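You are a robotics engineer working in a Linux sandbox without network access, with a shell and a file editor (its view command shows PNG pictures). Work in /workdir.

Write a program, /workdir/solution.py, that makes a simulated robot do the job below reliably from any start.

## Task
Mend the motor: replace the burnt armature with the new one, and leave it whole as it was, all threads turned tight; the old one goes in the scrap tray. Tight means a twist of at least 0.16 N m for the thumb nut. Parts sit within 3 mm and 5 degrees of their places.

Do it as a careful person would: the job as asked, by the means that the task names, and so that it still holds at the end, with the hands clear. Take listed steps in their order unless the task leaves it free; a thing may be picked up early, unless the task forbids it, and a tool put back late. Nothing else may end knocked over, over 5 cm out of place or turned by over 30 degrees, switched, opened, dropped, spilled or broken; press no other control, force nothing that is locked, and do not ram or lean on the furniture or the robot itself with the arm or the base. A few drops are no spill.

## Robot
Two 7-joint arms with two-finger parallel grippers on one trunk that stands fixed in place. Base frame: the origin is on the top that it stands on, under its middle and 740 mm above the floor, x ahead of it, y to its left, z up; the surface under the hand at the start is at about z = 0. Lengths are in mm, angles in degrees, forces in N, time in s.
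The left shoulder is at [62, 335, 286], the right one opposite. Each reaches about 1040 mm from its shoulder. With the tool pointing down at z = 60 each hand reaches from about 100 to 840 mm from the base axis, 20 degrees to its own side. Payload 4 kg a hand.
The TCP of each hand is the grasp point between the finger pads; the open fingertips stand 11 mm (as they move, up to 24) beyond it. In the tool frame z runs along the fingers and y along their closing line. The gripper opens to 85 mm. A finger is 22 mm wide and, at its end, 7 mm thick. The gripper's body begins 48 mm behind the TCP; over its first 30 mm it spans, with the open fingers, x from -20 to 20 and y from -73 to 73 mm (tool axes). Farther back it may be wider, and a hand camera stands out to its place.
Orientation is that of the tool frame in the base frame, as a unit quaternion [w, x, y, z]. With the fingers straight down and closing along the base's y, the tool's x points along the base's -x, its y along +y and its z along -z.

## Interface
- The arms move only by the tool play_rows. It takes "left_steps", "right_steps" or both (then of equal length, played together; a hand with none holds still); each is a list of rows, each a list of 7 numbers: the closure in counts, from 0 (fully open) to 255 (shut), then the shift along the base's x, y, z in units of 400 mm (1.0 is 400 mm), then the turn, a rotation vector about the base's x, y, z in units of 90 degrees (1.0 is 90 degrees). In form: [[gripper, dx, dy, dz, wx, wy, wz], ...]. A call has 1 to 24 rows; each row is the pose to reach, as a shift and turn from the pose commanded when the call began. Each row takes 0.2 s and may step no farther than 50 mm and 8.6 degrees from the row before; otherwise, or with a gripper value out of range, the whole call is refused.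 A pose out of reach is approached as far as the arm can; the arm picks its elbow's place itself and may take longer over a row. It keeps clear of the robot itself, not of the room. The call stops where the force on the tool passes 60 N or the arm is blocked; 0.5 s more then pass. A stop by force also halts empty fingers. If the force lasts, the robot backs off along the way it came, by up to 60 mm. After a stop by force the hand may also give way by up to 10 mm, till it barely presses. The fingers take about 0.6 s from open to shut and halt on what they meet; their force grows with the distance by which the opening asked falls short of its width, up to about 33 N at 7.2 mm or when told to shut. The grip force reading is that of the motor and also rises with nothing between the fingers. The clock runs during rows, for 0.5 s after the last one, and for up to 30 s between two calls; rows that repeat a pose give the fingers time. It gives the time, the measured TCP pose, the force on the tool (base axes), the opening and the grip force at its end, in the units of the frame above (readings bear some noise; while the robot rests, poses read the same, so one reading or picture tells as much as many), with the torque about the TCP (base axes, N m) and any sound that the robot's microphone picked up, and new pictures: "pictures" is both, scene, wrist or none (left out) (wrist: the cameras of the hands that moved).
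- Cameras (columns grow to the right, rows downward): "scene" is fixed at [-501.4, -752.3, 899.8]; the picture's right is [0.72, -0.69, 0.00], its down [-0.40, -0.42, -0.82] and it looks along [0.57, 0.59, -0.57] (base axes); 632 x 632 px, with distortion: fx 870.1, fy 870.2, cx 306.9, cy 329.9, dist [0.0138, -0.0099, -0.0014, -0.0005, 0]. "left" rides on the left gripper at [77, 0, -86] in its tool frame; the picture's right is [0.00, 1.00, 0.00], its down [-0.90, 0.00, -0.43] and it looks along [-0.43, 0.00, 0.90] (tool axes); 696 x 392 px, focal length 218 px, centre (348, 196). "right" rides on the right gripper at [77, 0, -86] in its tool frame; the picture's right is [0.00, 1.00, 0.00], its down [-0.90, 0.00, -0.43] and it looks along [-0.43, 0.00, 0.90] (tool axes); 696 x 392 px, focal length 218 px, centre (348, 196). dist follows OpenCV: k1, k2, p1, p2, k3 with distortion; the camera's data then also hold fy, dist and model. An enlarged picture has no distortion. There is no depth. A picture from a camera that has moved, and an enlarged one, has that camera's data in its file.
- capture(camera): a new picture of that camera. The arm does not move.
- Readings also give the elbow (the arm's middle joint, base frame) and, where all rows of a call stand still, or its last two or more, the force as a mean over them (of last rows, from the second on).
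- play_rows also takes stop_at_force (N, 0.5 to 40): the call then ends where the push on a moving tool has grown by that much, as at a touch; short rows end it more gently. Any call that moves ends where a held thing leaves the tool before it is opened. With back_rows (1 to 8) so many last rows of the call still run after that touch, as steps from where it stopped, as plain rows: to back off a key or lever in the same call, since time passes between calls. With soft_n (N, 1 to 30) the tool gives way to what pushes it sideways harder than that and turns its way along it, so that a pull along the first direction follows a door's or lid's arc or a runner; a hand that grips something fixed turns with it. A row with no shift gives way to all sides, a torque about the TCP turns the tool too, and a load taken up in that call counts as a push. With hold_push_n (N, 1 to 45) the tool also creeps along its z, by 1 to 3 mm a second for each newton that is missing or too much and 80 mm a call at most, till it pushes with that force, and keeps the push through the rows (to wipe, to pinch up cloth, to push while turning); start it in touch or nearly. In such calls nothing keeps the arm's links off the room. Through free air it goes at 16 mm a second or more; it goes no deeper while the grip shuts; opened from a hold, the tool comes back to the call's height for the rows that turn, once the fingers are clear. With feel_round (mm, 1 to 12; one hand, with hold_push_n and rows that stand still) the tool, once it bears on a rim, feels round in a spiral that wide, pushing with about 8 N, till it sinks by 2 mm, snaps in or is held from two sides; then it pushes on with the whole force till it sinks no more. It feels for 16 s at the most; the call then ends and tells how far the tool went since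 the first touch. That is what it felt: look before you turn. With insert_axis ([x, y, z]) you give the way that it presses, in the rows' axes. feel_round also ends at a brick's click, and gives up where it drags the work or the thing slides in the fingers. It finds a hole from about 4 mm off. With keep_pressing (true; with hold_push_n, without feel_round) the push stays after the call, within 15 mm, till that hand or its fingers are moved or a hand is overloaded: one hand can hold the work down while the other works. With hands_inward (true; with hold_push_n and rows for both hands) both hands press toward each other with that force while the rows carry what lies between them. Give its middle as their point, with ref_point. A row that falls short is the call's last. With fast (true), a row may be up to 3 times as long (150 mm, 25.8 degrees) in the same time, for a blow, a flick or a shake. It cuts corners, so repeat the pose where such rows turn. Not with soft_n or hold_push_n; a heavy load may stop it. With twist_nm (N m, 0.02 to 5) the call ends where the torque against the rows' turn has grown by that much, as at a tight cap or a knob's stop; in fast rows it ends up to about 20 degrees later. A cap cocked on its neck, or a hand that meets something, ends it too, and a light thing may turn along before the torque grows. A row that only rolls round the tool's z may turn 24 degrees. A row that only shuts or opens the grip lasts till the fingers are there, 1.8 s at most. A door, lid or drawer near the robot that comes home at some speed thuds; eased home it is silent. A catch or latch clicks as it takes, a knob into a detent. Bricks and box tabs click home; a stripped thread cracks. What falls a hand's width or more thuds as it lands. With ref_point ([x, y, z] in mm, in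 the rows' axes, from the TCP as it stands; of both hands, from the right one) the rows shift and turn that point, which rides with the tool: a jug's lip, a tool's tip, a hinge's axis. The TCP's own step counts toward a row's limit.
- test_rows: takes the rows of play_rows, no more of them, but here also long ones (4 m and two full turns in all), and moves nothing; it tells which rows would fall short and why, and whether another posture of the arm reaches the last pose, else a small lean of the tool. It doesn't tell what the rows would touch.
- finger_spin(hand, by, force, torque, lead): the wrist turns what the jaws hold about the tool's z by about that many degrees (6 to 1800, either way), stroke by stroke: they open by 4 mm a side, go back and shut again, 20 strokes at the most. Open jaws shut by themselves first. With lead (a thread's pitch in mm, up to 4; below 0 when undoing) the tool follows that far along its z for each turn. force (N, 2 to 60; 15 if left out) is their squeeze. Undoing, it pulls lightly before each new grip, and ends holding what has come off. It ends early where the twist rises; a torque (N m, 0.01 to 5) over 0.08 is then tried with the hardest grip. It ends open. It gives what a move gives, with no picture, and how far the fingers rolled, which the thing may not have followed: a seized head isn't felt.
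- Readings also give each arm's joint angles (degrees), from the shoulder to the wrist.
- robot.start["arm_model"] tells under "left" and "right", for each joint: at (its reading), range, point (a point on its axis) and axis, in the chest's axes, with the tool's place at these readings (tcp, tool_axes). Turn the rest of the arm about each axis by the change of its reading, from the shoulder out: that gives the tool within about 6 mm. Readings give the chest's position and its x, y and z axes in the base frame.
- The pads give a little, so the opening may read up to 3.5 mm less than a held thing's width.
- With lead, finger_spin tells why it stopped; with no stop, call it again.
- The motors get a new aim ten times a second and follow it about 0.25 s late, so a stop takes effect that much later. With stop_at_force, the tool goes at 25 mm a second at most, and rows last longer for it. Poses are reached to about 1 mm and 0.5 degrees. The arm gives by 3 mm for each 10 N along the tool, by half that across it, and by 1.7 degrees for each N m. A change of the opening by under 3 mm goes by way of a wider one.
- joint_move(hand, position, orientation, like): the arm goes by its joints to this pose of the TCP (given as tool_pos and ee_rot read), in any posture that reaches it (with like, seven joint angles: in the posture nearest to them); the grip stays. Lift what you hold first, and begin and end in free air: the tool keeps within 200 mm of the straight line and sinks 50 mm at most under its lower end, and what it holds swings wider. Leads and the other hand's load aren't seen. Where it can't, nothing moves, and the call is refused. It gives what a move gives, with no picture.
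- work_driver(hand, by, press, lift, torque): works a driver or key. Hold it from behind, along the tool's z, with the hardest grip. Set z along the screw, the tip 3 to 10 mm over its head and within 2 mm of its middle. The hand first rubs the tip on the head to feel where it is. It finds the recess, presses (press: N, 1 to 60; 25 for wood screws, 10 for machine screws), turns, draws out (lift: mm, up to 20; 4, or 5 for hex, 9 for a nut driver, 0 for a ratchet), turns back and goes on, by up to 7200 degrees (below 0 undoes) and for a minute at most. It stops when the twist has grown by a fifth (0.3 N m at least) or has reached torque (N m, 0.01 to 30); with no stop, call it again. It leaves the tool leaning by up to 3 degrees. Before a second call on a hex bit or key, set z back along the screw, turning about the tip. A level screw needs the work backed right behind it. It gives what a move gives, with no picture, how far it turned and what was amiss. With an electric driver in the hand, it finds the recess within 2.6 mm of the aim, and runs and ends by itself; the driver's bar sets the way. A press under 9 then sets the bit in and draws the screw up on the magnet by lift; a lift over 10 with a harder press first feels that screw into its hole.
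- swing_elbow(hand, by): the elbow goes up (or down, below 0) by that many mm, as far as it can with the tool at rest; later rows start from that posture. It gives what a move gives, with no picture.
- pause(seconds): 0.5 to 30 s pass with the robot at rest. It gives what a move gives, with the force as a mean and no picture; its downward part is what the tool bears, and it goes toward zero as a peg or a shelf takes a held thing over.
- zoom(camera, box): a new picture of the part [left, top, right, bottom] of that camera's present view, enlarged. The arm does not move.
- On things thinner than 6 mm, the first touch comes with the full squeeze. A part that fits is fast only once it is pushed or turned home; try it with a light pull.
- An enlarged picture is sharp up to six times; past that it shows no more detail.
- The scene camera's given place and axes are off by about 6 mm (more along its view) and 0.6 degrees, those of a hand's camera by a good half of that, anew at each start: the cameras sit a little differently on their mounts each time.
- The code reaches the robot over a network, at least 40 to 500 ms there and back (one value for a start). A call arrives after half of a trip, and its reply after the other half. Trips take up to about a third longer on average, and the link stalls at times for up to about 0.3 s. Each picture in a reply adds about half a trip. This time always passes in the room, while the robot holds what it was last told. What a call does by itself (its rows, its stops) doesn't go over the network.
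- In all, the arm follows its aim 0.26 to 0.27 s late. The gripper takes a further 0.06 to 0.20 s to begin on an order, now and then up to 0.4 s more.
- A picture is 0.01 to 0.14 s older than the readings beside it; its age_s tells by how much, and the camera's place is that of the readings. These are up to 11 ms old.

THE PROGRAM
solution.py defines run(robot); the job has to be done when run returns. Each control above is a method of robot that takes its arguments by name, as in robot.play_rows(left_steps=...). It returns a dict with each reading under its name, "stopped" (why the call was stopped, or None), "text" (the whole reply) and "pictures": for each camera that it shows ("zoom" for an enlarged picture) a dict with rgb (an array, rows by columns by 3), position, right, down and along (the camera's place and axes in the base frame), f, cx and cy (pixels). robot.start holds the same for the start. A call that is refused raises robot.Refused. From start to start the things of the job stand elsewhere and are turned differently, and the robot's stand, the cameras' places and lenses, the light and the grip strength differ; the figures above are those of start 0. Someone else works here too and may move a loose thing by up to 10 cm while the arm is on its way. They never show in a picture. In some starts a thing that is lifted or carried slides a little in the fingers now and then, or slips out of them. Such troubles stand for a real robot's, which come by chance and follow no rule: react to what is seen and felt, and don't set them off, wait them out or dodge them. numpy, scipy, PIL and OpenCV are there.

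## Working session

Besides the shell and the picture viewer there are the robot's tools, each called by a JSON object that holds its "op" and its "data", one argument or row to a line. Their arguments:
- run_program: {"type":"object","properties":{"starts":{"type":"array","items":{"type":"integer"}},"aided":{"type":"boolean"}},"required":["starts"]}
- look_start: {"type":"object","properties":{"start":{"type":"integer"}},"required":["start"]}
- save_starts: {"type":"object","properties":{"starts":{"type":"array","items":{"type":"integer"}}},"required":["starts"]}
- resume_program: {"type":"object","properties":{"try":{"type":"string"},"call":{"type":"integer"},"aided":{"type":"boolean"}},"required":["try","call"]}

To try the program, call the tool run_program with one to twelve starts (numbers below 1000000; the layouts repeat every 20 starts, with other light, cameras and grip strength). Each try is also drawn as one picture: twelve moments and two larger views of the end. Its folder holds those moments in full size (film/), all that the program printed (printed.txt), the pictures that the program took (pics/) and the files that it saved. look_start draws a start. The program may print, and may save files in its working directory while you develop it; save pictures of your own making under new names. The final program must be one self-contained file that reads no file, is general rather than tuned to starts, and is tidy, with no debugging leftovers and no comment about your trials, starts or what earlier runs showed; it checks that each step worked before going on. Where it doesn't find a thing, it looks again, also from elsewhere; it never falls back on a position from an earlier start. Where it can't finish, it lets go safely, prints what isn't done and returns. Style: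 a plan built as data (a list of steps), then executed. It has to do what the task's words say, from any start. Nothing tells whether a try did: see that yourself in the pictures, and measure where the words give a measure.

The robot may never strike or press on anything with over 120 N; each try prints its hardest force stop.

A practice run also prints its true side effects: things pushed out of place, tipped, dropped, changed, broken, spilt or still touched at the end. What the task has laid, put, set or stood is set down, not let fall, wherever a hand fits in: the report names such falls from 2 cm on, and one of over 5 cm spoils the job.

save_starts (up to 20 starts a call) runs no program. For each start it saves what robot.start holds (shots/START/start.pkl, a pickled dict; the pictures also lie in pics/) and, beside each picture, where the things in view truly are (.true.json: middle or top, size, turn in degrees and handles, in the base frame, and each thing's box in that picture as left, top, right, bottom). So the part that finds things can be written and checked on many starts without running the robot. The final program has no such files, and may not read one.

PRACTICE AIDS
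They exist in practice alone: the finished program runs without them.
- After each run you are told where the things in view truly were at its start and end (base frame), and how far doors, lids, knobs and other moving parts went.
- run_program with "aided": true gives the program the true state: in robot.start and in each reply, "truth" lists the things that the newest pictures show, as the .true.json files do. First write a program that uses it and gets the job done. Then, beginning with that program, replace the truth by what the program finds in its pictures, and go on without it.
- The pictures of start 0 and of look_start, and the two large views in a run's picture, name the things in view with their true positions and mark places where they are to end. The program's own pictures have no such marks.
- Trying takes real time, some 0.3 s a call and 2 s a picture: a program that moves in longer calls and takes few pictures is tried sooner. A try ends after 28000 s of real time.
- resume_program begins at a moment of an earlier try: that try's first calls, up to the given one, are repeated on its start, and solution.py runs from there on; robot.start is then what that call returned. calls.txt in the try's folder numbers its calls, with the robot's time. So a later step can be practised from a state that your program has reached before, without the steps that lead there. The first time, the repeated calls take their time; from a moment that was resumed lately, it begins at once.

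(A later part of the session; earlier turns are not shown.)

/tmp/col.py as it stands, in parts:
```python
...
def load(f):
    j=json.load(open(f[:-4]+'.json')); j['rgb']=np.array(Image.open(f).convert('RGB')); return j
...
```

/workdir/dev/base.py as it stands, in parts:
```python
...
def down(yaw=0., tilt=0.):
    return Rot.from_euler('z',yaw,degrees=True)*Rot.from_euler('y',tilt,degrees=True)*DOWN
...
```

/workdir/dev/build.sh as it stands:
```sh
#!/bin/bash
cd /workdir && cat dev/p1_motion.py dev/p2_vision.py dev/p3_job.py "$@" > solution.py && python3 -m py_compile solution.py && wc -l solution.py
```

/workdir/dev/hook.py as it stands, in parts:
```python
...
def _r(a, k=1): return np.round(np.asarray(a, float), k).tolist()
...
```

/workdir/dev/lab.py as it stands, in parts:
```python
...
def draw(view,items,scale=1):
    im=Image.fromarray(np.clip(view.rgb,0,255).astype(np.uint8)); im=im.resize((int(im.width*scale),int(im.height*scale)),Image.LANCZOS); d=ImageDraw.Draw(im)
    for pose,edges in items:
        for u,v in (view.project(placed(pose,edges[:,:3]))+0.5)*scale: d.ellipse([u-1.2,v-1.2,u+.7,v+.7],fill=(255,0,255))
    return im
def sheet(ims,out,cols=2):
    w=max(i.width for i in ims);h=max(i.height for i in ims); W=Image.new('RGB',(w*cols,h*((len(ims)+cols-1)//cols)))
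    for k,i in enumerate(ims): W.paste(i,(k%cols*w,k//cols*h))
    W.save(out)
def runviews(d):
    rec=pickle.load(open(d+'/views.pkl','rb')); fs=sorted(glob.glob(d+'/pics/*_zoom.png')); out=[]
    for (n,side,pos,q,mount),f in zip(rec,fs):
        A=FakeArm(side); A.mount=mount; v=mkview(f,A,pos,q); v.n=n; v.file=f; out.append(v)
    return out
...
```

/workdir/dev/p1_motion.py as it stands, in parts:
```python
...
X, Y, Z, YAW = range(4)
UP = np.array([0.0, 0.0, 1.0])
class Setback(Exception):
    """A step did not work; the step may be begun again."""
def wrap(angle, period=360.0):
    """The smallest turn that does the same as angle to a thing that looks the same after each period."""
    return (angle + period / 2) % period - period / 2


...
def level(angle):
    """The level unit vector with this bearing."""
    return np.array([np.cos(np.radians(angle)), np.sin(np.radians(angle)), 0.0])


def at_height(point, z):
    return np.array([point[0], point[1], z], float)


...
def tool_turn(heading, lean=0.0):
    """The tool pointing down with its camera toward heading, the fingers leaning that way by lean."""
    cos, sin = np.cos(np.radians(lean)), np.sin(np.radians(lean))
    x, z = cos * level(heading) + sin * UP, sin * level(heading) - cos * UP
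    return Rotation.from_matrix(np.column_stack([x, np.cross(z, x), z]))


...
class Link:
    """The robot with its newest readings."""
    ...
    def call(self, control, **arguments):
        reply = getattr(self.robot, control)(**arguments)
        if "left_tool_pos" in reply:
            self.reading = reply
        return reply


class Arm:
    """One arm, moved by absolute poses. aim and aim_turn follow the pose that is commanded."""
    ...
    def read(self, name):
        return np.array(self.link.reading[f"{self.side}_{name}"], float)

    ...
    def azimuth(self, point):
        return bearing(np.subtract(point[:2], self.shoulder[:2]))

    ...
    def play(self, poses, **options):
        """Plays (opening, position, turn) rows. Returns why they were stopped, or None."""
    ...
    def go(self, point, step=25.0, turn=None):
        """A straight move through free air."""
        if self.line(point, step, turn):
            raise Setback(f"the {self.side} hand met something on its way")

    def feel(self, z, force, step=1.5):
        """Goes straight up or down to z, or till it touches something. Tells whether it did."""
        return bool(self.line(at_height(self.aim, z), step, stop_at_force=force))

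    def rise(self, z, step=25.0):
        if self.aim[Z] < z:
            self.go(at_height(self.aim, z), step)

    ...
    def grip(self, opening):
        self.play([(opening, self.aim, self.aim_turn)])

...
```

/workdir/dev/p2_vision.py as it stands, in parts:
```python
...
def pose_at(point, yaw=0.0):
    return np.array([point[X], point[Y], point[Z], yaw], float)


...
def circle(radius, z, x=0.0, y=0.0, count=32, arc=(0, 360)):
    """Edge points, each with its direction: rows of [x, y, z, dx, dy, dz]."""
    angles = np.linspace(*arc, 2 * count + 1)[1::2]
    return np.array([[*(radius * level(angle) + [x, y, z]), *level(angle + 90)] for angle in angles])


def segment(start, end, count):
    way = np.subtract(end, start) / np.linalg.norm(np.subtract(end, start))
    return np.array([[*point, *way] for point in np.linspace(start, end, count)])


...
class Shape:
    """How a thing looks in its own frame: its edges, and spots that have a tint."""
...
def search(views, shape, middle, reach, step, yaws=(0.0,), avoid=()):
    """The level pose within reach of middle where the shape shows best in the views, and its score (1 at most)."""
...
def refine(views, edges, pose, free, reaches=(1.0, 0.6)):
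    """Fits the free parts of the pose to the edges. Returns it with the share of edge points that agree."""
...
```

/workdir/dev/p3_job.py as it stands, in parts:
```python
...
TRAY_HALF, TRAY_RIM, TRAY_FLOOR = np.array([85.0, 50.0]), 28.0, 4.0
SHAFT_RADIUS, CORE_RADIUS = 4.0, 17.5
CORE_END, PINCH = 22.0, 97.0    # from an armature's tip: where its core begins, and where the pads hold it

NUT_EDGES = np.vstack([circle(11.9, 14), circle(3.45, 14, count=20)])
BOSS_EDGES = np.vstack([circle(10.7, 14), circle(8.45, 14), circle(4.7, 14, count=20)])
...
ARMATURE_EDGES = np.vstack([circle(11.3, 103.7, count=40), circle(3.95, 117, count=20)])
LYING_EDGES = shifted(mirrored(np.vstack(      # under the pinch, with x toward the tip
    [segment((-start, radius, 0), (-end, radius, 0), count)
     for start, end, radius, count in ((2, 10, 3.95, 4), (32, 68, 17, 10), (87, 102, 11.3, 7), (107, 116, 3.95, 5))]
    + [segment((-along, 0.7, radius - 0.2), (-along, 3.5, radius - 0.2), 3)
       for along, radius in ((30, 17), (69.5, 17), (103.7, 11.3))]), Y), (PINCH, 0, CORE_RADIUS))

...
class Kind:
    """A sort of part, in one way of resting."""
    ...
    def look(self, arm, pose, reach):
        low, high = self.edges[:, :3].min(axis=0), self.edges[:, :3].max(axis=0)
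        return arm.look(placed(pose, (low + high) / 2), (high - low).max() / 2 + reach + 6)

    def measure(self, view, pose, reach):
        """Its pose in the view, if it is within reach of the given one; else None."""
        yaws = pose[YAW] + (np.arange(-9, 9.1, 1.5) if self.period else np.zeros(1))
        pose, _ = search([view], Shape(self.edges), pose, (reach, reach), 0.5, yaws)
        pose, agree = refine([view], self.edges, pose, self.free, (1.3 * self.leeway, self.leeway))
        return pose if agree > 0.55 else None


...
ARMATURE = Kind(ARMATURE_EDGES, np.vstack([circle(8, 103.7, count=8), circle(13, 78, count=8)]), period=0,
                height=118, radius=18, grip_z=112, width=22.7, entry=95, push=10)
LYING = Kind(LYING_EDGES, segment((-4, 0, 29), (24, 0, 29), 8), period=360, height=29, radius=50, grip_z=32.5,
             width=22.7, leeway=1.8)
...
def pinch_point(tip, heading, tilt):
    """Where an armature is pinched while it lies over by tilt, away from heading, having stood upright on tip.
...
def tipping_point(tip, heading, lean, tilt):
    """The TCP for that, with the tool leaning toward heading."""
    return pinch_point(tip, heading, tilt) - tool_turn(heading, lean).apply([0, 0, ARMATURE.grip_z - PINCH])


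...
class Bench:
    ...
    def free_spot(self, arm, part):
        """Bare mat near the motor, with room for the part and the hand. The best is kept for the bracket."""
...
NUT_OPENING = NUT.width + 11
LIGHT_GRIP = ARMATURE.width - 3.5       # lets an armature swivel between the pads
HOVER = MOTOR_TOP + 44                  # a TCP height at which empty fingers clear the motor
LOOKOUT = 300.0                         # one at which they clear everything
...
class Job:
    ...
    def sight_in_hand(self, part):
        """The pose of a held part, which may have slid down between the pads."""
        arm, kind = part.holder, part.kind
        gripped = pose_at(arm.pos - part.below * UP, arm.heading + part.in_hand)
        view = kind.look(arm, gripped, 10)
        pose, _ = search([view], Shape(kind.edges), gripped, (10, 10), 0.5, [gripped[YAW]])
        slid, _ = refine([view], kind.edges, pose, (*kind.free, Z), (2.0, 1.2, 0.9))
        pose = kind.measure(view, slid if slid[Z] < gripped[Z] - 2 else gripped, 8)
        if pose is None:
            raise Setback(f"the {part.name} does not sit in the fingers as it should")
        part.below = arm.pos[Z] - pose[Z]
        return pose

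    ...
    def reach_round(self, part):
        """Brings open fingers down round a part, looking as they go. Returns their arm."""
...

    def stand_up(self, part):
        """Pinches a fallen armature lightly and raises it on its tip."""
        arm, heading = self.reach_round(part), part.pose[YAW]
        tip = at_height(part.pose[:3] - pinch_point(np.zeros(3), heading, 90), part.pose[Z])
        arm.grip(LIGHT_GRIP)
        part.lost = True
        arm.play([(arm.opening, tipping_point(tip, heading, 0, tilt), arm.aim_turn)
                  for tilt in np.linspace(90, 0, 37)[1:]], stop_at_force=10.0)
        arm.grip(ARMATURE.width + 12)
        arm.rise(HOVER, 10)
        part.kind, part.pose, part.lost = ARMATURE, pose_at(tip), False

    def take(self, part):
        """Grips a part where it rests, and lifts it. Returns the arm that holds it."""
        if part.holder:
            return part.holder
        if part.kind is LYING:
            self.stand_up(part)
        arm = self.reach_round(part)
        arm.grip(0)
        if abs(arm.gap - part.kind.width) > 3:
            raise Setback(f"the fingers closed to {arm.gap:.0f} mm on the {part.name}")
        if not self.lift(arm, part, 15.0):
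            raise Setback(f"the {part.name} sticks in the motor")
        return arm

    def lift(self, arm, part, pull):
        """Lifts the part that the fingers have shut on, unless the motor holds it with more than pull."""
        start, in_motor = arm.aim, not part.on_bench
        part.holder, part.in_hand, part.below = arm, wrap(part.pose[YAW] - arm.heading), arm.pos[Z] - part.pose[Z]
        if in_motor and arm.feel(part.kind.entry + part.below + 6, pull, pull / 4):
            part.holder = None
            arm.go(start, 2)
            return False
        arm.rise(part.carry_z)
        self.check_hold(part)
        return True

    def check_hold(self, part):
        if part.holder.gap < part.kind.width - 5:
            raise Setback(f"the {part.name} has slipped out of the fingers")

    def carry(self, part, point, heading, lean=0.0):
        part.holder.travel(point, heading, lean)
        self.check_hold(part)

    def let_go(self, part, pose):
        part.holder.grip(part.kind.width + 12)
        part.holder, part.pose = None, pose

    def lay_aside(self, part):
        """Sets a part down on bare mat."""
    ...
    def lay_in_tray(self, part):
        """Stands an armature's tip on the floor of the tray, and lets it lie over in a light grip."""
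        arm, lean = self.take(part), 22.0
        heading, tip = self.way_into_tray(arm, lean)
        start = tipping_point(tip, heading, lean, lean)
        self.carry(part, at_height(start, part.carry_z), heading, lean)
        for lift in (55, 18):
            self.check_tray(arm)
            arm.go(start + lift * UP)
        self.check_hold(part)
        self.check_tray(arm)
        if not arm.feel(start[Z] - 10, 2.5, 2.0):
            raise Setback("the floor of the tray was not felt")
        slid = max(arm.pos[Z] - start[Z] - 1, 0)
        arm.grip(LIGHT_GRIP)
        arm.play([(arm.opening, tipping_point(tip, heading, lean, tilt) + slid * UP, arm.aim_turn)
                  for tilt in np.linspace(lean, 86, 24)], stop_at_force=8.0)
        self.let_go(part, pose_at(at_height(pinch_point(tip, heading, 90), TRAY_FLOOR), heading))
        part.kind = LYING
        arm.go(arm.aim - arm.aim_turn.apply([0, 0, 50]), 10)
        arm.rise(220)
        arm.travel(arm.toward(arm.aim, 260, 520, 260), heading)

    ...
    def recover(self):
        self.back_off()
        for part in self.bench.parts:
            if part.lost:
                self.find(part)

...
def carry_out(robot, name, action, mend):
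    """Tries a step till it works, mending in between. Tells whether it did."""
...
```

```bash
cd /workdir && cat runs/021_start42/printed.txt | cut -c1-250; cat > dev/t_stand.py <<'EOF'

def run(robot):
    link = Link(robot); arm = Arm.__new__(Arm); arm.link, arm.side, arm.sign = link, "left", -1
    arm.opening = 26.7; arm.aim, arm.aim_turn = arm.pos, arm.turn
    def tr(tag):
        rep = link.call("capture", camera="scene")
        t = [(t["centre"], t["yaw"], t["tilt"]) for t in rep["truth"] if t["name"] == "new armature"]
        print(tag, t, _r(arm.pos), _r(arm.force), arm.gap, arm.read("gripper_force"))
    pose = pose_at((383.5, 21.8, 0), -122.9); heading = pose[YAW]
    tip = at_height(pose[:3] - pinch_point(np.zeros(3), heading, 90), 0); print(tip)
    deeper = 4.0
    for delta in (2.2, 2.8, 1.7):
        arm.go(tipping_point(tip, heading, 0, 90) - deeper * UP, 3)
        arm.grip(26.7); arm.grip(22.7 - delta); tr("light %.1f" % delta)
        for a, b in ((90, 60), (60, 40), (40, 20), (20, 10), (10, 0)):
            arm.play([(arm.opening, tipping_point(tip, heading, 0, tilt) - (deeper + 1.0) * UP, arm.aim_turn) for tilt in np.linspace(a, b, 7)[1:]]); tr(b)
        arm.play([(arm.opening, tipping_point(tip, heading, 0, tilt) - (deeper + 2.0) * UP, arm.aim_turn) for tilt in np.linspace(0, 88, 24)[1:]]); tr("back")
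        arm.grip(28)
EOF
dev/build.sh dev/hook.py dev/t_stand.py
```

```text
[326.56889787 -66.20208527   0.        ]
firm [([363.0, -10.0, 17.0], 146.0, 90)] [384.4  22.3  32.6] [0.13 0.13 0.25] 22.7 14.8
light [([363.0, -10.0, 17.0], 146.0, 90)] [384.3  22.3  32.6] [-0.14  0.23  0.4 ] 22.9 3.0
70 [([358.0, -17.0, 27.0], 135.0, 66)] [377.7  13.1  55.4] [ 0.2  0.  -2.2] 22.9 3.6
Traceback (most recent call last):
  File "solution.py", line 1250, in run
    arm.play([(arm.opening, tipping_point(tip, heading, 0, tilt) - 1.0 * UP, arm.aim_turn) for tilt in np.linspace(a, b, 7)[1:]]); tr(b)
    ~~~~~~~~^^^^^^^^^^^^^^^^^^^^^^^^^^^^^^^^^^^^^^^^^^^^^^^^^^^^^^^^^^^^^^^^^^^^^^^^^^^^^^^^^^^^^^^^^^^^^^^^^^^^^^^^^^^^^^^^^^^^^
  File "solution.py", line 170, in play
    raise Setback(f"what the {self.side} hand held has slipped out")
<run_path>.Setback: what the left hand held has slipped out
1250 solution.py
```

{"op": "resume_program", "data": {
  "try": "020_start42",
  "call": 96,
  "aided": true
}}

```text
start 42: the program ran to its end; ended at 226 s after 51 calls; force stops 0; side effects: none; picture: runs/022_start42/film.png
truly, at the start (base frame, mm): new armature middle [190.0, -197.0, 59.0], turned 88.0 degrees; end bracket middle [200.0, 40.0, 129.0], turned -90.0 degrees; thumb nut middle [200.0, 76.0, 139.0], turned -90.0 degrees; thumb nut middle [200.0, 4.0, 139.0], turned -90.0 degrees; burnt armature middle [200.0, 40.0, 75.0], turned -90.0 degrees; scrap tray top [286.0, 190.0, 4.0], turned -104.0 degrees; scrap tray middle [286.0, 190.0, 14.0], turned -104.0 degrees; motor leaflet middle [535.0, 35.0, 133.0], turned -98.0 degrees; drill motor middle [350.0, 405.0, 53.0], turned 90.0 degrees; planet carrier middle [270.0, 365.0, 28.0], turned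 140.0 degrees; planet carrier middle [190.0, 365.0, 28.0], turned 115.0 degrees; wooden armature block middle [210.0, -115.0, 14.0], turned -90.0 degrees; wooden parts board middle [270.0, 405.0, 28.0], turned -90.0 degrees; thrust washer middle [270.0, 445.0, 27.0], turned 90.0 degrees; output spindle middle [190.0, 445.0, 43.0], turned 90.0 degrees
truly, at the end (base frame, mm): new armature middle [363.0, -15.0, 17.0], turned 148.0 degrees; end bracket middle [200.0, 40.0, 129.0], turned -90.0 degrees; thumb nut middle [200.0, 76.0, 139.0], turned -90.0 degrees; thumb nut middle [200.0, 4.0, 139.0], turned -90.0 degrees; burnt armature middle [200.0, 40.0, 75.0], turned -90.0 degrees; scrap tray top [286.0, 190.0, 4.0], turned -104.0 degrees; motor leaflet middle [535.0, 35.0, 133.0], turned -98.0 degrees; scrap tray middle [286.0, 190.0, 14.0], turned -104.0 degrees; wooden armature block middle [210.0, -115.0, 14.0], turned -90.0 degrees; planet carrier middle [270.0, 365.0, 28.0], turned 140.0 degrees; drill motor middle [350.0, 405.0, 53.0], turned 90.0 degrees; planet carrier middle [190.0, 365.0, 28.0], turned 115.0 degrees; wooden parts board middle [270.0, 405.0, 28.0], turned -90.0 degrees; thrust washer middle [270.0, 445.0, 27.0], turned 90.0 degrees
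[326.56889787 -66.20208527   0.        ]
light 2.2 [([363.0, -9.0, 17.0], 147.0, 90)] [382.9, 21.7, 28.4] [-0.0, 0.0, -0.1] 22.5 6.4
60 [([356.0, -22.0, 35.0], 131.0, 56)] [373.2, 5.3, 62.3] [-0.1, -0.1, -1.9] 22.3 8.3
40 [([346.0, -37.0, 52.0], 118.0, 31)] [359.8, -15.3, 87.7] [0.3, -0.9, -2.5] 22.3 8.2
20 [([332.0, -58.0, 64.0], 116.0, 22)] [344.3, -37.5, 102.3] [-0.8, 0.3, -3.7] 22.3 7.9
10 [([321.0, -73.0, 67.0], 115.0, 21)] [333.4, -52.7, 105.6] [-0.2, -0.8, -3.3] 22.3 7.8
0 [([312.0, -86.0, 68.0], 115.0, 21)] [325.2, -66.2, 106.7] [-0.7, -0.2, -2.8] 22.3 7.5
back [([360.0, -13.0, 19.0], 145.0, 86)] [382.7, 21.7, 30.0] [1.7, -0.3, -0.2] 22.3 8.0
light 2.8 [([362.0, -14.0, 17.0], 149.0, 90)] [382.7, 21.5, 28.8] [0.4, -0.2, 0.1] 23.2 11.6
60 [([353.0, -26.0, 34.0], 128.0, 58)] [372.4, 4.8, 63.6] [0.1, 0.5, -2.8] 22.4 10.4
40 [([344.0, -39.0, 49.0], 119.0, 37)] [359.9, -14.5, 87.4] [-0.9, 0.1, -1.6] 22.4 9.6
20 [([330.0, -59.0, 61.0], 116.0, 27)] [343.7, -38.2, 102.0] [0.3, -0.1, -3.5] 22.4 9.6
10 [([322.0, -72.0, 65.0], 116.0, 27)] [335.4, -51.5, 106.7] [-0.5, 0.0, -3.6] 22.4 9.6
0 [([313.0, -88.0, 65.0], 116.0, 27)] [326.1, -66.5, 106.8] [1.0, 0.7, -3.8] 22.4 9.4
back [([361.0, -13.0, 17.0], 147.0, 90)] [383.0, 20.6, 30.4] [-0.1, -0.9, 2.3] 22.4 10.3
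light 1.7 [([362.0, -14.0, 17.0], 150.0, 90)] [383.1, 21.7, 29.3] [0.3, -0.0, 0.1] 23.2 9.4
60 [([352.0, -26.0, 33.0], 128.0, 59)] [372.4, 5.8, 62.8] [0.8, 0.7, -1.3] 22.5 6.9
40 [([344.0, -39.0, 48.0], 119.0, 38)] [360.1, -13.0, 87.2] [0.2, 0.4, -1.9] 22.5 7.0
20 [([334.0, -56.0, 58.0], 114.0, 15)] [344.7, -38.5, 103.1] [0.1, -0.7, -1.6] 22.5 7.5
10 [([326.0, -66.0, 60.0], 114.0, 7)] [335.0, -52.3, 106.2] [-0.4, 0.5, -2.4] 22.5 6.7
0 [([317.0, -81.0, 61.0], 114.0, 7)] [326.0, -67.1, 107.1] [-0.2, -1.2, -3.7] 22.5 7.1
back [([361.0, -14.0, 17.0], 148.0, 90)] [382.6, 19.8, 32.2] [1.5, -0.7, 2.9] 22.5 7.0
```

```bash
cd /workdir
cat dev/lab.py; cat > dev/t_stand.py <<'EOF'

def run(robot):
    link = Link(robot); arm = Arm.__new__(Arm); arm.link, arm.side, arm.sign = link, "left", -1
    arm.opening = 26.7; arm.aim, arm.aim_turn = arm.pos, arm.turn
    arm.mount = [v for v in _pk.load(open("/workdir/runs/020_start42/views.pkl", "rb")) if v[1] == "left"][-1][4]
    arm.camera = link.call("capture", camera="left")["pictures"]["left"]
    def tr(tag, look=True):
        if look: arm.look(arm.pos - 40 * UP, 60)
        rep = link.call("capture", camera="scene")
        t = [(t["centre"], t["yaw"], t["tilt"]) for t in rep["truth"] if t["name"] == "new armature"]
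        print(tag, len(_ST["views"]) - 1, t, _r(arm.pos), _r(arm.force), arm.gap, arm.read("gripper_force"))
        return t[0][2]
    heading = arm.heading; print(heading)
    start = np.array([383.5, 21.8, 30.5]) - 4 * level(-122.9)
    arm.go(start, 3); arm.grip(22.7 - 2.5); tr("light", False)
    arm.rise(150, 4); tr("hang")
    arm.grip(0); tilt = tr("firm")
    sign = 1 if abs(wrap(heading + 122.9)) < 90 else -1
    arm.go(arm.aim, turn=tool_turn(heading, -sign * tilt)); tr("turned")
    print(arm.feel(80, 3.0)); tr("down")
    arm.grip(ARMATURE.width + 12); tr("open")
    arm.rise(HOVER, 10); tr("up", False)
EOF
dev/build.sh dev/hook.py dev/t_stand.py
```

```text
import json,glob,pickle,sys,os
import numpy as np
from PIL import Image, ImageDraw
src=''.join(open('/workdir/dev/'+f).read() for f in ('p1_motion.py','p2_vision.py','p3_job.py') if os.path.exists('/workdir/dev/'+f))
exec(compile(src,'/workdir/solution.py','exec'),globals())
NOMINAL=np.r_[77,0,-86,Rotation.from_matrix(np.array([[0,1,0],[-0.9026,0,-0.4305],[-0.4305,0,0.9026]]).T).as_rotvec(degrees=True)]
class FakeArm:
    def __init__(s,side='right'): s.side=side; s.mount=NOMINAL.copy()
def mkview(f,arm,pos=None,quat=None):
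    p=loadpic(f)
    if pos is None:
        arm.turn=Rotation.from_matrix(np.array([p[k] for k in('right','down','along')]).T)*Rotation.from_rotvec(NOMINAL[3:],degrees=True).inv()
        arm.pos=np.array(p['position'])-arm.turn.apply(NOMINAL[:3])
    else: arm.pos,arm.turn=np.array(pos),Rotation.from_quat(quat)
    return View(p,arm)
def loadpic(f):
    j=json.load(open(f[:-4]+'.json')); j['rgb']=np.array(Image.open(f).convert('RGB')); return j
def draw(view,items,scale=1):
    im=Image.fromarray(np.clip(view.rgb,0,255).astype(np.uint8)); im=im.resize((int(im.width*scale),int(im.height*scale)),Image.LANCZOS); d=ImageDraw.Draw(im)
    for pose,edges in items:
        for u,v in (view.project(placed(pose,edges[:,:3]))+0.5)*scale: d.ellipse([u-1.2,v-1.2,u+.7,v+.7],fill=(255,0,255))
    return im
def sheet(ims,out,cols=2):
    w=max(i.width for i in ims);h=max(i.height for i in ims); W=Image.new('RGB',(w*cols,h*((len(ims)+cols-1)//cols)))
    for k,i in enumerate(ims): W.paste(i,(k%cols*w,k//cols*h))
    W.save(out)
def runviews(d):
    rec=pickle.load(open(d+'/views.pkl','rb')); fs=sorted(glob.glob(d+'/pics/*_zoom.png')); out=[]
    for (n,side,pos,q,mount),f in zip(rec,fs):
        A=FakeArm(side); A.mount=mount; v=mkview(f,A,pos,q); v.n=n; v.file=f; out.append(v)
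    return out
np.set_printoptions(precision=2,suppress=True,linewidth=170)
def truth(s):
    out={}
    for f in sorted(glob.glob(f'/workdir/shots/{s%20}/pics/*.true.json')):
        j=json.load(open(f))
        for t in (j if isinstance(j,list) else j.get('things',j)): out.setdefault(t['name'],t)
    return out
def scatter(sets,xl,yl,title,S=220):
    im=Image.new('RGB',(S,S),'white'); d=ImageDraw.Draw(im)
    fx=lambda x:(x-xl[0])/(xl[1]-xl[0])*S; fy=lambda y:S-(y-yl[0])/(yl[1]-yl[0])*S
    for g in np.arange(-2,2,.2): d.line([fx(g),0,fx(g),S],fill=(0,0,0) if abs(g)<1e-6 else (215,215,215)); d.line([0,fy(g),S,fy(g)],fill=(0,0,0) if abs(g)<1e-6 else (215,215,215))
    for x,y,c in sets:
        for a,b in zip(x,y):
            if np.isfinite(a+b): d.point((fx(a),fy(b)),fill=c)
    d.text((2,2),title,fill=(0,0,255)); d.rectangle([0,0,S-1,S-1],outline=(0,0,0)); return im
1254 solution.py
```

{"op": "resume_program", "data": {
  "try": "020_start42",
  "call": 96,
  "aided": true
}}

```text
start 42: the program ran to its end; ended at 192 s after 23 calls; force stops 0; side effects: none; picture: runs/023_start42/film.png
truly, at the start (base frame, mm): new armature middle [190.0, -197.0, 59.0], turned 88.0 degrees; end bracket middle [200.0, 40.0, 129.0], turned -90.0 degrees; thumb nut middle [200.0, 76.0, 139.0], turned -90.0 degrees; thumb nut middle [200.0, 4.0, 139.0], turned -90.0 degrees; burnt armature middle [200.0, 40.0, 75.0], turned -90.0 degrees; scrap tray top [286.0, 190.0, 4.0], turned -104.0 degrees; scrap tray middle [286.0, 190.0, 14.0], turned -104.0 degrees; motor leaflet middle [535.0, 35.0, 133.0], turned -98.0 degrees; drill motor middle [350.0, 405.0, 53.0], turned 90.0 degrees; planet carrier middle [270.0, 365.0, 28.0], turned 140.0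 degrees; planet carrier middle [190.0, 365.0, 28.0], turned 115.0 degrees; wooden armature block middle [210.0, -115.0, 14.0], turned -90.0 degrees; wooden parts board middle [270.0, 405.0, 28.0], turned -90.0 degrees; thrust washer middle [270.0, 445.0, 27.0], turned 90.0 degrees; output spindle middle [190.0, 445.0, 43.0], turned 90.0 degrees
truly, at the end (base frame, mm): new armature middle [308.0, 12.0, 17.0], turned 91.0 degrees; end bracket middle [200.0, 40.0, 129.0], turned -90.0 degrees; thumb nut middle [200.0, 76.0, 139.0], turned -90.0 degrees; thumb nut middle [200.0, 4.0, 139.0], turned -90.0 degrees; burnt armature middle [200.0, 40.0, 75.0], turned -90.0 degrees; scrap tray top [286.0, 190.0, 4.0], turned -104.0 degrees; motor leaflet middle [535.0, 35.0, 133.0], turned -98.0 degrees; scrap tray middle [286.0, 190.0, 14.0], turned -104.0 degrees; wooden armature block middle [210.0, -115.0, 14.0], turned -90.0 degrees; planet carrier middle [270.0, 365.0, 28.0], turned 140.0 degrees; drill motor middle [350.0, 405.0, 53.0], turned 90.0 degrees; planet carrier middle [190.0, 365.0, 28.0], turned 115.0 degrees; wooden parts board middle [270.0, 405.0, 28.0], turned -90.0 degrees
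237.22979475412896
light -1 [([363.0, -9.0, 17.0], 147.0, 90)] [385.1, 24.5, 30.9] [0.1, -0.0, 0.2] 22.9 9.3
hang 0 [([378.0, 13.0, 100.0], 114.0, 2)] [385.6, 25.4, 149.4] [0.2, 0.7, -3.2] 22.4 8.2
firm 1 [([378.0, 13.0, 100.0], 114.0, 2)] [385.6, 25.2, 149.4] [0.0, -0.3, -3.4] 22.4 30.2
turned 2 [([377.0, 15.0, 99.0], 114.0, 0)] [384.6, 25.6, 149.5] [0.4, -1.0, -2.9] 22.4 29.8
True
down 3 [([378.0, 14.0, 59.0], 114.0, 1)] [384.7, 25.3, 109.3] [0.0, 0.2, -3.3] 22.4 29.5
open 4 [([308.0, 12.0, 17.0], 91.0, 90)] [384.8, 25.2, 109.3] [-0.0, -0.0, -0.4] 34.8 0.0
up 4 [([308.0, 12.0, 17.0], 91.0, 90)] [384.0, 25.2, 190.8] [-0.8, 0.3, 0.4] 34.8 0.0
```

```bash
cd /workdir && ls runs/023_start42/pics | tail -20 && cat > /tmp/h.py <<'EOF'
import sys; sys.path.insert(0,'/workdir/dev')
from lab import *
d='/workdir/runs/023_start42'
vs=runviews(d); print([v.file[-20:] for v in vs],[v.rgb.shape for v in vs])
ims=[]
for v,c in zip(vs[1:4:2],((378,13,41),(378,14,0))):
    pose=pose_at(c)
    p,a=refine([v],ARMATURE_EDGES,search([v],Shape(ARMATURE_EDGES),pose,(6,6),0.5)[0],(X,Y,Z),(2,1.2,.9)); print(p,a)
    ims.append(draw(v,[(p,np.vstack([ARMATURE_EDGES,circle(17,69.5),circle(17,30),circle(11.3,85.5)]))],1))
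sheet(ims,'/tmp/h.png')
EOF
python3 /tmp/h.py
```

```text
128_scene.json
128_scene.png
130_zoom.json
130_zoom.png
131_scene.json
131_scene.png
133_zoom.json
133_zoom.png
134_scene.json
134_scene.png
137_zoom.json
137_zoom.png
138_scene.json
138_scene.png
140_zoom.json
140_zoom.png
141_scene.json
141_scene.png
143_scene.json
143_scene.png
['42/pics/127_zoom.png', '42/pics/130_zoom.png', '42/pics/133_zoom.png', '42/pics/137_zoom.png', '42/pics/140_zoom.png'] [(392, 696, 3), (392, 696, 3), (392, 696, 3), (392, 696, 3), (392, 696, 3)]
[378.71  14.23  40.07   0.  ] 0.7666666666666667
[377.7   14.2   -0.19   0.  ] 0.7666666666666667
```

View /tmp/h.png

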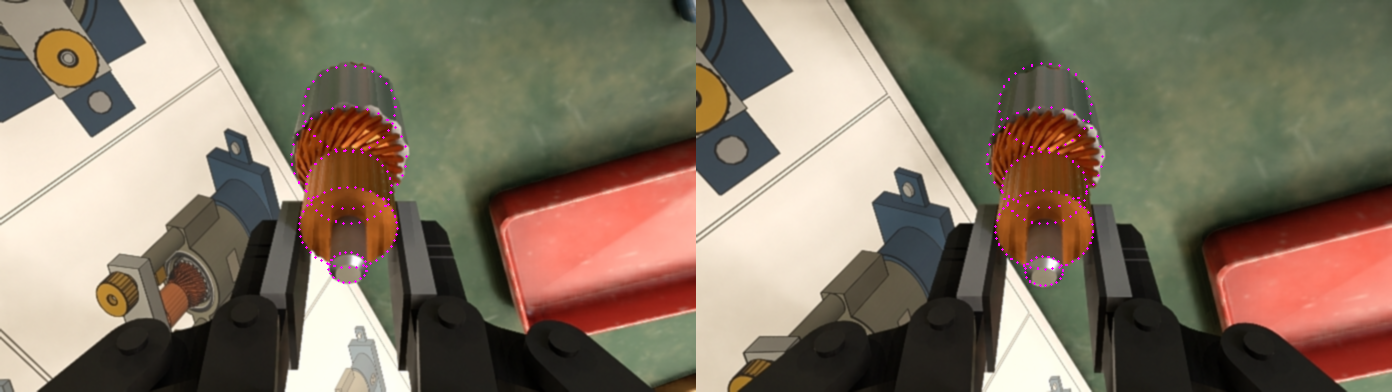

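```bash
cd /workdir && python3 - <<'EOF'
import re
p='dev/p3_job.py'; s=open(p).read()
a=s.index("    def stand_up(self, part):"); b=s.index("    def lift(self, arm, part, pull):")
s=s[:a]+'''    def hoist(self, arm, part):
        """Pinches a fallen armature lightly, so that it swivels and hangs plumb as it is lifted."""
        arm.grip(SWIVEL_GRIP)
        part.lost = True
        arm.rise(HOVER, 4)
        arm.grip(0)
        part.kind, part.holder, part.below, part.lost = ARMATURE, arm, HANGING, False
        self.check_hold(part)
        arm.rise(part.carry_z)

    def take(self, part):
        """Grips a part where it rests, and lifts it. Returns the arm that holds it."""
        if part.holder:
            return part.holder
        arm = self.reach_round(part)
        if part.kind is LYING:
            self.hoist(arm, part)
            return arm
        arm.grip(0)
        if abs(arm.gap - part.kind.width) > 3:
            raise Setback(f"the fingers closed to {arm.gap:.0f} mm on the {part.name}")
        if not self.lift(arm, part, 15.0):
            raise Setback(f"the {part.name} sticks in the motor")
        return arm

'''+s[b:]
s=s.replace('''LIGHT_GRIP = ARMATURE.width - 3.5       # lets an armature swivel between the pads
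''','''LIGHT_GRIP = ARMATURE.width - 3.5       # lets a push on its tip swivel an armature between the pads
SWIVEL_GRIP = ARMATURE.width - 2.5      # lets its own weight do that
HANGING = 109.0                         # how far under the TCP its tip then hangs
''')
s=s.replace('''CORE_END, PINCH = 22.0, 97.0    # from an armature's tip: where its core begins, and where the pads hold it
''','''CORE_END, PINCH = 22.0, 97.0    # from an armature's tip: where its core begins, and where the pads hold it
LYING_PINCH = 101.0             # where they take a lying one, clear of its winding
''')
s=s.replace("Y), (PINCH, 0, CORE_RADIUS))","Y), (LYING_PINCH, 0, CORE_RADIUS))")
s=s.replace("LYING = Kind(LYING_EDGES, segment((-4, 0, 29), (24, 0, 29), 8), period=360, height=29, radius=50, grip_z=32.5,","LYING = Kind(LYING_EDGES, segment((0, 0, 29), (28, 0, 29), 8), period=360, height=29, radius=50, grip_z=30.5,")
s=s.replace("pose, _ = search([view], Shape(kind.edges), gripped, (10, 10), 0.5, [gripped[YAW]])","pose, _ = search([view], Shape(kind.edges), gripped, (16, 16), 0.5, [gripped[YAW]])")
s=s.replace("pose = kind.measure(view, slid if slid[Z] < gripped[Z] - 2 else gripped, 8)","pose = kind.measure(view, slid if slid[Z] < gripped[Z] - 2 else pose, 4)")
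s=s.replace('''        if part.holder:
            self.lay_aside(part)
        arm = self.take(part)
        kind = part.kind''','''        if part.holder and part.kind is not ARMATURE:
            self.lay_aside(part)
        arm = self.take(part)
        kind = part.kind''')
s=s.replace('''        self.let_go(part, pose_at(at_height(pinch_point(tip, heading, 90), TRAY_FLOOR), heading))
''','''        self.let_go(part, pose_at(pinch_point(tip, heading, 90) - CORE_RADIUS * UP, heading))
''')
open(p,'w').write(s)
EOF
cat > dev/t_drop.py <<'EOF'

def _drop(job, robot, part):
    b = job.bench
    if not carry_out(robot, "take", partial(job.take, part), job.recover): return
    arm = part.holder
    spot = b.free_spot(arm, b.bracket)
    job.carry(part, at_height(spot, part.carry_z), arm.azimuth(spot))
    arm.go(at_height(spot, 125))
    arm.play([(20 if i < 2 else 40, arm.aim + [0, 3 * i, 0], arm.aim_turn) for i in range(1, 4)])
    arm.go(arm.aim + arm.aim_turn.apply([0, 16, 0]), 4)
    part.holder, part.lost = None, True
    job.link.call("pause", seconds=1.5)
    job.recover()
    print("found", part.name, part.kind is LYING, _r(part.pose))
_plan0 = Job.plan
def _plan(self):
    p = _plan0(self); r = self.link.robot
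    i = [e[0] for e in p].index("put the burnt armature in the tray")
    p.insert(i + 1, ("drop new", _drop, self, r, self.bench.new))
    p.insert(i, ("drop burnt", _drop, self, r, self.bench.burnt))
    return p
Job.plan = _plan
EOF
dev/build.sh dev/hook.py dev/t_drop.py
```

```text
1256 solution.py
```

{"op": "run_program", "data": {
  "starts": [61,63,69,70],
  "aided": true
}}

```text
start 61: the program ran to its end; ended at 925 s after 415 calls; force stops 0; side effects: none; picture: runs/024_start61/film.png
truly, at the start (base frame, mm): new armature middle [227.0, -288.0, 59.0], turned -142.0 degrees; end bracket middle [200.0, -60.0, 129.0], turned -90.0 degrees; thumb nut middle [200.0, -24.0, 139.0], turned -90.0 degrees; thumb nut middle [200.0, -96.0, 139.0], turned -90.0 degrees; burnt armature middle [200.0, -60.0, 75.0], turned -90.0 degrees; scrap tray top [212.0, 68.0, 4.0], turned -77.0 degrees; motor leaflet middle [522.0, -180.0, 133.0], turned -87.0 degrees; wooden armature block middle [210.0, -215.0, 14.0], turned -90.0 degrees
truly, at the end (base frame, mm): new armature middle [200.0, -60.0, 75.0], turned -103.0 degrees; end bracket middle [200.0, -60.0, 129.0], turned -90.0 degrees; thumb nut middle [200.0, -24.0, 139.0], turned -137.0 degrees; thumb nut middle [200.0, -96.0, 139.0], turned 128.0 degrees; burnt armature middle [218.0, 75.0, 21.0], turned -80.0 degrees; scrap tray top [212.0, 68.0, 4.0], turned -77.0 degrees; gearbox leaflet middle [549.0, 480.0, 133.0], turned -90.0 degrees; drill motor middle [350.0, 305.0, 53.0], turned 90.0 degrees; motor leaflet middle [522.0, -180.0, 133.0], turned -87.0 degrees; thrust washer middle [270.0, 345.0, 27.0], turned 90.0 degrees; planet carrier middle [270.0, 265.0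, 28.0], turned 140.0 degrees; wooden parts board middle [270.0, 305.0, 28.0], turned -90.0 degrees; ring gear middle [335.0, 605.0, 22.0], turned 90.0 degrees; output spindle middle [190.0, 345.0, 43.0], turned 90.0 degrees
found burnt armature False [346.0, -275.0, 0.0, 90.2]
found new armature False [338.1, -22.9, 0.0, 0.0]
put the end bracket on: the end bracket is not where it was
The motor is mended.

start 63: the program ran to its end; ended at 950 s after 427 calls; force stops 0; side effects: none; picture: runs/024_start63/film.png
truly, at the start (base frame, mm): new armature middle [115.0, -124.0, 59.0], turned -126.0 degrees; end bracket middle [200.0, 40.0, 129.0], turned -90.0 degrees; thumb nut middle [200.0, 76.0, 139.0], turned -90.0 degrees; thumb nut middle [200.0, 4.0, 139.0], turned -90.0 degrees; burnt armature middle [200.0, 40.0, 75.0], turned -90.0 degrees; scrap tray top [223.0, 179.0, 4.0], turned -82.0 degrees; motor leaflet middle [528.0, -16.0, 133.0], turned -90.0 degrees; scrap tray middle [223.0, 179.0, 14.0], turned -82.0 degrees; drill motor middle [350.0, 405.0, 53.0], turned 90.0 degrees; planet carrier middle [270.0, 365.0, 28.0], turned 140.0 degrees; wooden armature block middle [210.0, -115.0, 14.0], turned -90.0 degrees; planet carrier middle [190.0, 365.0, 28.0], turned 115.0 degrees; wooden parts board middle [270.0, 405.0, 28.0], turned -90.0 degrees; thrust washer middle [270.0, 445.0, 27.0], turned 90.0 degrees; output spindle middle [190.0, 445.0, 43.0], turned 90.0 degrees
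truly, at the end (base frame, mm): new armature middle [200.0, 40.0, 75.0], turned -124.0 degrees; end bracket middle [201.0, 41.0, 129.0], turned -90.0 degrees; thumb nut middle [200.0, 76.0, 139.0], turned -1.0 degrees; thumb nut middle [200.0, 4.0, 139.0], turned 31.0 degrees; burnt armature middle [233.0, 179.0, 21.0], turned -82.0 degrees; scrap tray top [223.0, 179.0, 4.0], turned -82.0 degrees; drill motor middle [350.0, 405.0, 53.0], turned 90.0 degrees; gearbox leaflet middle [549.0, 580.0, 133.0], turned -90.0 degrees; planet carrier middle [270.0, 365.0, 28.0], turned 140.0 degrees; thrust washer middle [270.0, 445.0, 27.0], turned 90.0 degrees; wooden parts board middle [270.0, 405.0, 28.0], turned -90.0 degrees; output spindle middle [190.0, 445.0, 43.0], turned 90.0 degrees; planet carrier middle [190.0, 365.0, 28.0], turned 115.0 degrees
found burnt armature False [335.2, -219.5, 0.0, 90.1]
found new armature False [201.0, -228.1, 0.0, 0.0]
The motor is mended.

start 69: the program ran to its end; ended at 1001 s after 390 calls; force stops 0; side effects: none; picture: runs/024_start69/film.png
truly, at the start (base frame, mm): new armature middle [272.0, -138.0, 59.0], turned -86.0 degrees; end bracket middle [200.0, -60.0, 129.0], turned -90.0 degrees; thumb nut middle [200.0, -24.0, 139.0], turned -90.0 degrees; thumb nut middle [200.0, -96.0, 139.0], turned -90.0 degrees; burnt armature middle [200.0, -60.0, 75.0], turned -90.0 degrees; scrap tray top [210.0, 120.0, 4.0], turned -115.0 degrees; motor leaflet middle [470.0, -173.0, 133.0], turned -89.0 degrees; wooden armature block middle [210.0, -215.0, 14.0], turned -90.0 degrees; drill motor middle [350.0, 305.0, 53.0], turned 90.0 degrees; scrap tray middle [210.0, 120.0, 14.0], turned -115.0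 degrees; planet carrier middle [270.0, 265.0, 28.0], turned 140.0 degrees
truly, at the end (base frame, mm): new armature middle [246.0, -136.0, 17.0], turned -61.0 degrees; end bracket middle [311.0, -16.0, 7.0], turned -39.0 degrees; thumb nut middle [349.0, 145.0, 7.0], turned -9.0 degrees; thumb nut middle [346.0, 100.0, 7.0], turned -121.0 degrees; burnt armature middle [204.0, 121.0, 21.0], turned 66.0 degrees; scrap tray top [210.0, 120.0, 4.0], turned -115.0 degrees; gearbox leaflet middle [549.0, 480.0, 133.0], turned -90.0 degrees; drill motor middle [350.0, 305.0, 53.0], turned 90.0 degrees; motor leaflet middle [491.0, -174.0, 133.0], turned -91.0 degrees; thrust washer middle [270.0, 345.0, 27.0], turned 90.0 degrees; planet carrier middle [270.0, 265.0, 28.0], turned 140.0 degrees; wooden parts board middle [270.0, 305.0, 28.0], turned -90.0 degrees; ring gear middle [335.0, 605.0, 22.0], turned 90.0 degrees; output spindle middle [190.0, 345.0, 43.0], turned 90.0 degrees
unscrew the second nut: what the right hand held has slipped out
found burnt armature False [319.4, -194.2, 0.0, 90.2]
drop new: what the right hand held has slipped out
drop new: the new armature has slipped out of the fingers
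take: the new armature is not where it was
take: the new armature is not where it was
found new armature True [270.5, -270.1, 0.0, 22.1]
put the new armature in: the new armature does not sit in the fingers as it should
put the new armature in: the new armature did not go down to its seat
put the new armature in: the new armature did not go down to its seat
put the new armature in: the new armature does not sit in the fingers as it should
put the new armature in: the new armature does not sit in the fingers as it should
put the new armature in: the new armature does not sit in the fingers as it should
Not done: put the new armature in; put the end bracket on; set the first nut on its stud; tighten the first nut; set the second nut on its stud; tighten the second nut; take the hands away

start 70: the program ran to its end; ended at 1018 s after 412 calls; force stops 0; side effects: none; picture: runs/024_start70/film.png
truly, at the start (base frame, mm): new armature middle [264.0, -124.0, 59.0], turned 1.0 degrees; end bracket middle [200.0, -60.0, 129.0], turned -90.0 degrees; thumb nut middle [200.0, -24.0, 139.0], turned -90.0 degrees; thumb nut middle [200.0, -96.0, 139.0], turned -90.0 degrees; burnt armature middle [200.0, -60.0, 75.0], turned -90.0 degrees; scrap tray top [226.0, 106.0, 4.0], turned -81.0 degrees; motor leaflet middle [490.0, -88.0, 133.0], turned -102.0 degrees; wooden armature block middle [210.0, -215.0, 14.0], turned -90.0 degrees; drill motor middle [350.0, 305.0, 53.0], turned 90.0 degrees; scrap tray middle [226.0, 106.0, 14.0], turned -81.0 degrees; planet carrier middle [270.0, 265.0, 28.0], turned 140.0 degrees; planet carrier middle [190.0, 265.0, 28.0], turned 115.0 degrees
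truly, at the end (base frame, mm): new armature middle [200.0, -60.0, 75.0], turned -18.0 degrees; end bracket middle [200.0, -59.0, 129.0], turned -90.0 degrees; thumb nut middle [200.0, -24.0, 139.0], turned -34.0 degrees; thumb nut middle [200.0, -96.0, 139.0], turned -67.0 degrees; burnt armature middle [235.0, 105.0, 21.0], turned -82.0 degrees; scrap tray top [226.0, 106.0, 4.0], turned -81.0 degrees; gearbox leaflet middle [549.0, 480.0, 133.0], turned -90.0 degrees; drill motor middle [350.0, 305.0, 53.0], turned 90.0 degrees; thrust washer middle [270.0, 345.0, 27.0], turned 90.0 degrees; planet carrier middle [270.0, 265.0, 28.0], turned 140.0 degrees; wooden parts board middle [270.0, 305.0, 28.0], turned -90.0 degrees; ring gear middle [335.0, 605.0, 22.0], turned 90.0 degrees; output spindle middle [190.0, 345.0, 43.0], turned 90.0 degrees; motor leaflet middle [490.0, -88.0, 133.0], turned -102.0 degrees
found burnt armature False [315.7, -180.9, 0.0, 90.0]
found new armature False [304.6, -124.0, 0.0, 0.0]
The motor is mended.
```

```bash
cd /workdir && grep -nE "==|!!" runs/024_start69/log.txt | grep -vE "== (sight|carry|let_go) " | awk -F: '{print $2 $3}' | tail -75 | cut -c1-130
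```

```text
 259  696.3 == lift ['right', 'new armature', '']
 261  702.4 !! carry Setback('the new armature has slipped out of the fingers')
 261  702.4 == recover []
 261  702.4 == back_off []
 262  704.0 == find ['new armature']
 277  734.5 == take ['new armature']
 277  734.5 == reach_round ['new armature']
 277  734.5 == approach ['new armature']
 283  747.2 !! sight Setback('the new armature is not where it was')
 283  747.2 !! reach_round Setback('the new armature is not where it was')
 283  747.2 !! take Setback('the new armature is not where it was')
 283  747.2 == recover []
 283  747.2 == back_off []
 284  752.2 == find ['new armature']
 287  758.9 == take ['new armature']
 287  758.9 == reach_round ['new armature']
 287  758.9 == approach ['new armature']
 293  771.7 !! sight Setback('the new armature is not where it was')
 293  771.7 !! reach_round Setback('the new armature is not where it was')
 293  771.7 !! take Setback('the new armature is not where it was')
 293  771.7 == recover []
 293  771.7 == back_off []
 294  776.8 == find ['new armature']
 297  783.6 == take ['new armature']
 297  783.6 == reach_round ['new armature']
 297  783.6 == approach ['new armature']
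 309  804.9 == hoist ['right', 'new armature']
 319  833.0 == recover []
 319  833.0 == back_off []
 320  835.5 == find ['new armature']
 335  867.6 == seat ['new armature']
 335  867.6 == take ['new armature']
 335  867.6 == reach_round ['new armature']
 335  867.6 == approach ['new armature']
 347  893.9 == hoist ['left', 'new armature']
 353  912.2 == sight_in_hand ['new armature']
 354  912.2 !! sight_in_hand Setback('the new armature does not sit in the fingers as it should')
 354  912.2 !! seat Setback('the new armature does not sit in the fingers as it should')
 354  912.2 == recover []
 354  912.2 == back_off []
 354  912.2 == seat ['new armature']
 354  912.2 == take ['new armature']
 355  914.3 == sight_in_hand ['new armature']
 365  937.1 !! seat Setback('the new armature did not go down to its seat')
 365  937.1 == recover []
 365  937.1 == back_off []
 366  939.7 == seat ['new armature']
 366  939.7 == take ['new armature']
 367  941.1 == sight_in_hand ['new armature']
 371  965.8 !! seat Setback('the new armature did not go down to its seat')
 371  965.8 == recover []
 371  965.8 == back_off []
 372  968.5 == seat ['new armature']
 372  968.5 == take ['new armature']
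 373  969.9 == sight_in_hand ['new armature']
 374  969.9 !! sight_in_hand Setback('the new armature does not sit in the fingers as it should')
 374  969.9 !! seat Setback('the new armature does not sit in the fingers as it should')
 374  969.9 == recover []
 374  969.9 == back_off []
 374  969.9 == seat ['new armature']
 374  969.9 == take ['new armature']
 375  972.0 == sight_in_hand ['new armature']
 376  972.0 !! sight_in_hand Setback('the new armature does not sit in the fingers as it should')
 376  972.0 !! seat Setback('the new armature does not sit in the fingers as it should')
 376  972.0 == recover []
 376  972.0 == back_off []
 377  973.9 == seat ['new armature']
 377  973.9 == take ['new armature']
 378  975.4 == sight_in_hand ['new armature']
 379  975.4 !! sight_in_hand Setback('the new armature does not sit in the fingers as it should')
 379  975.4 !! seat Setback('the new armature does not sit in the fingers as it should')
 379  975.4 == clear []
 379  975.4 == back_off []
 380  977.3 == lay_aside ['new armature']
 380  977.3 == take ['new armature']
```

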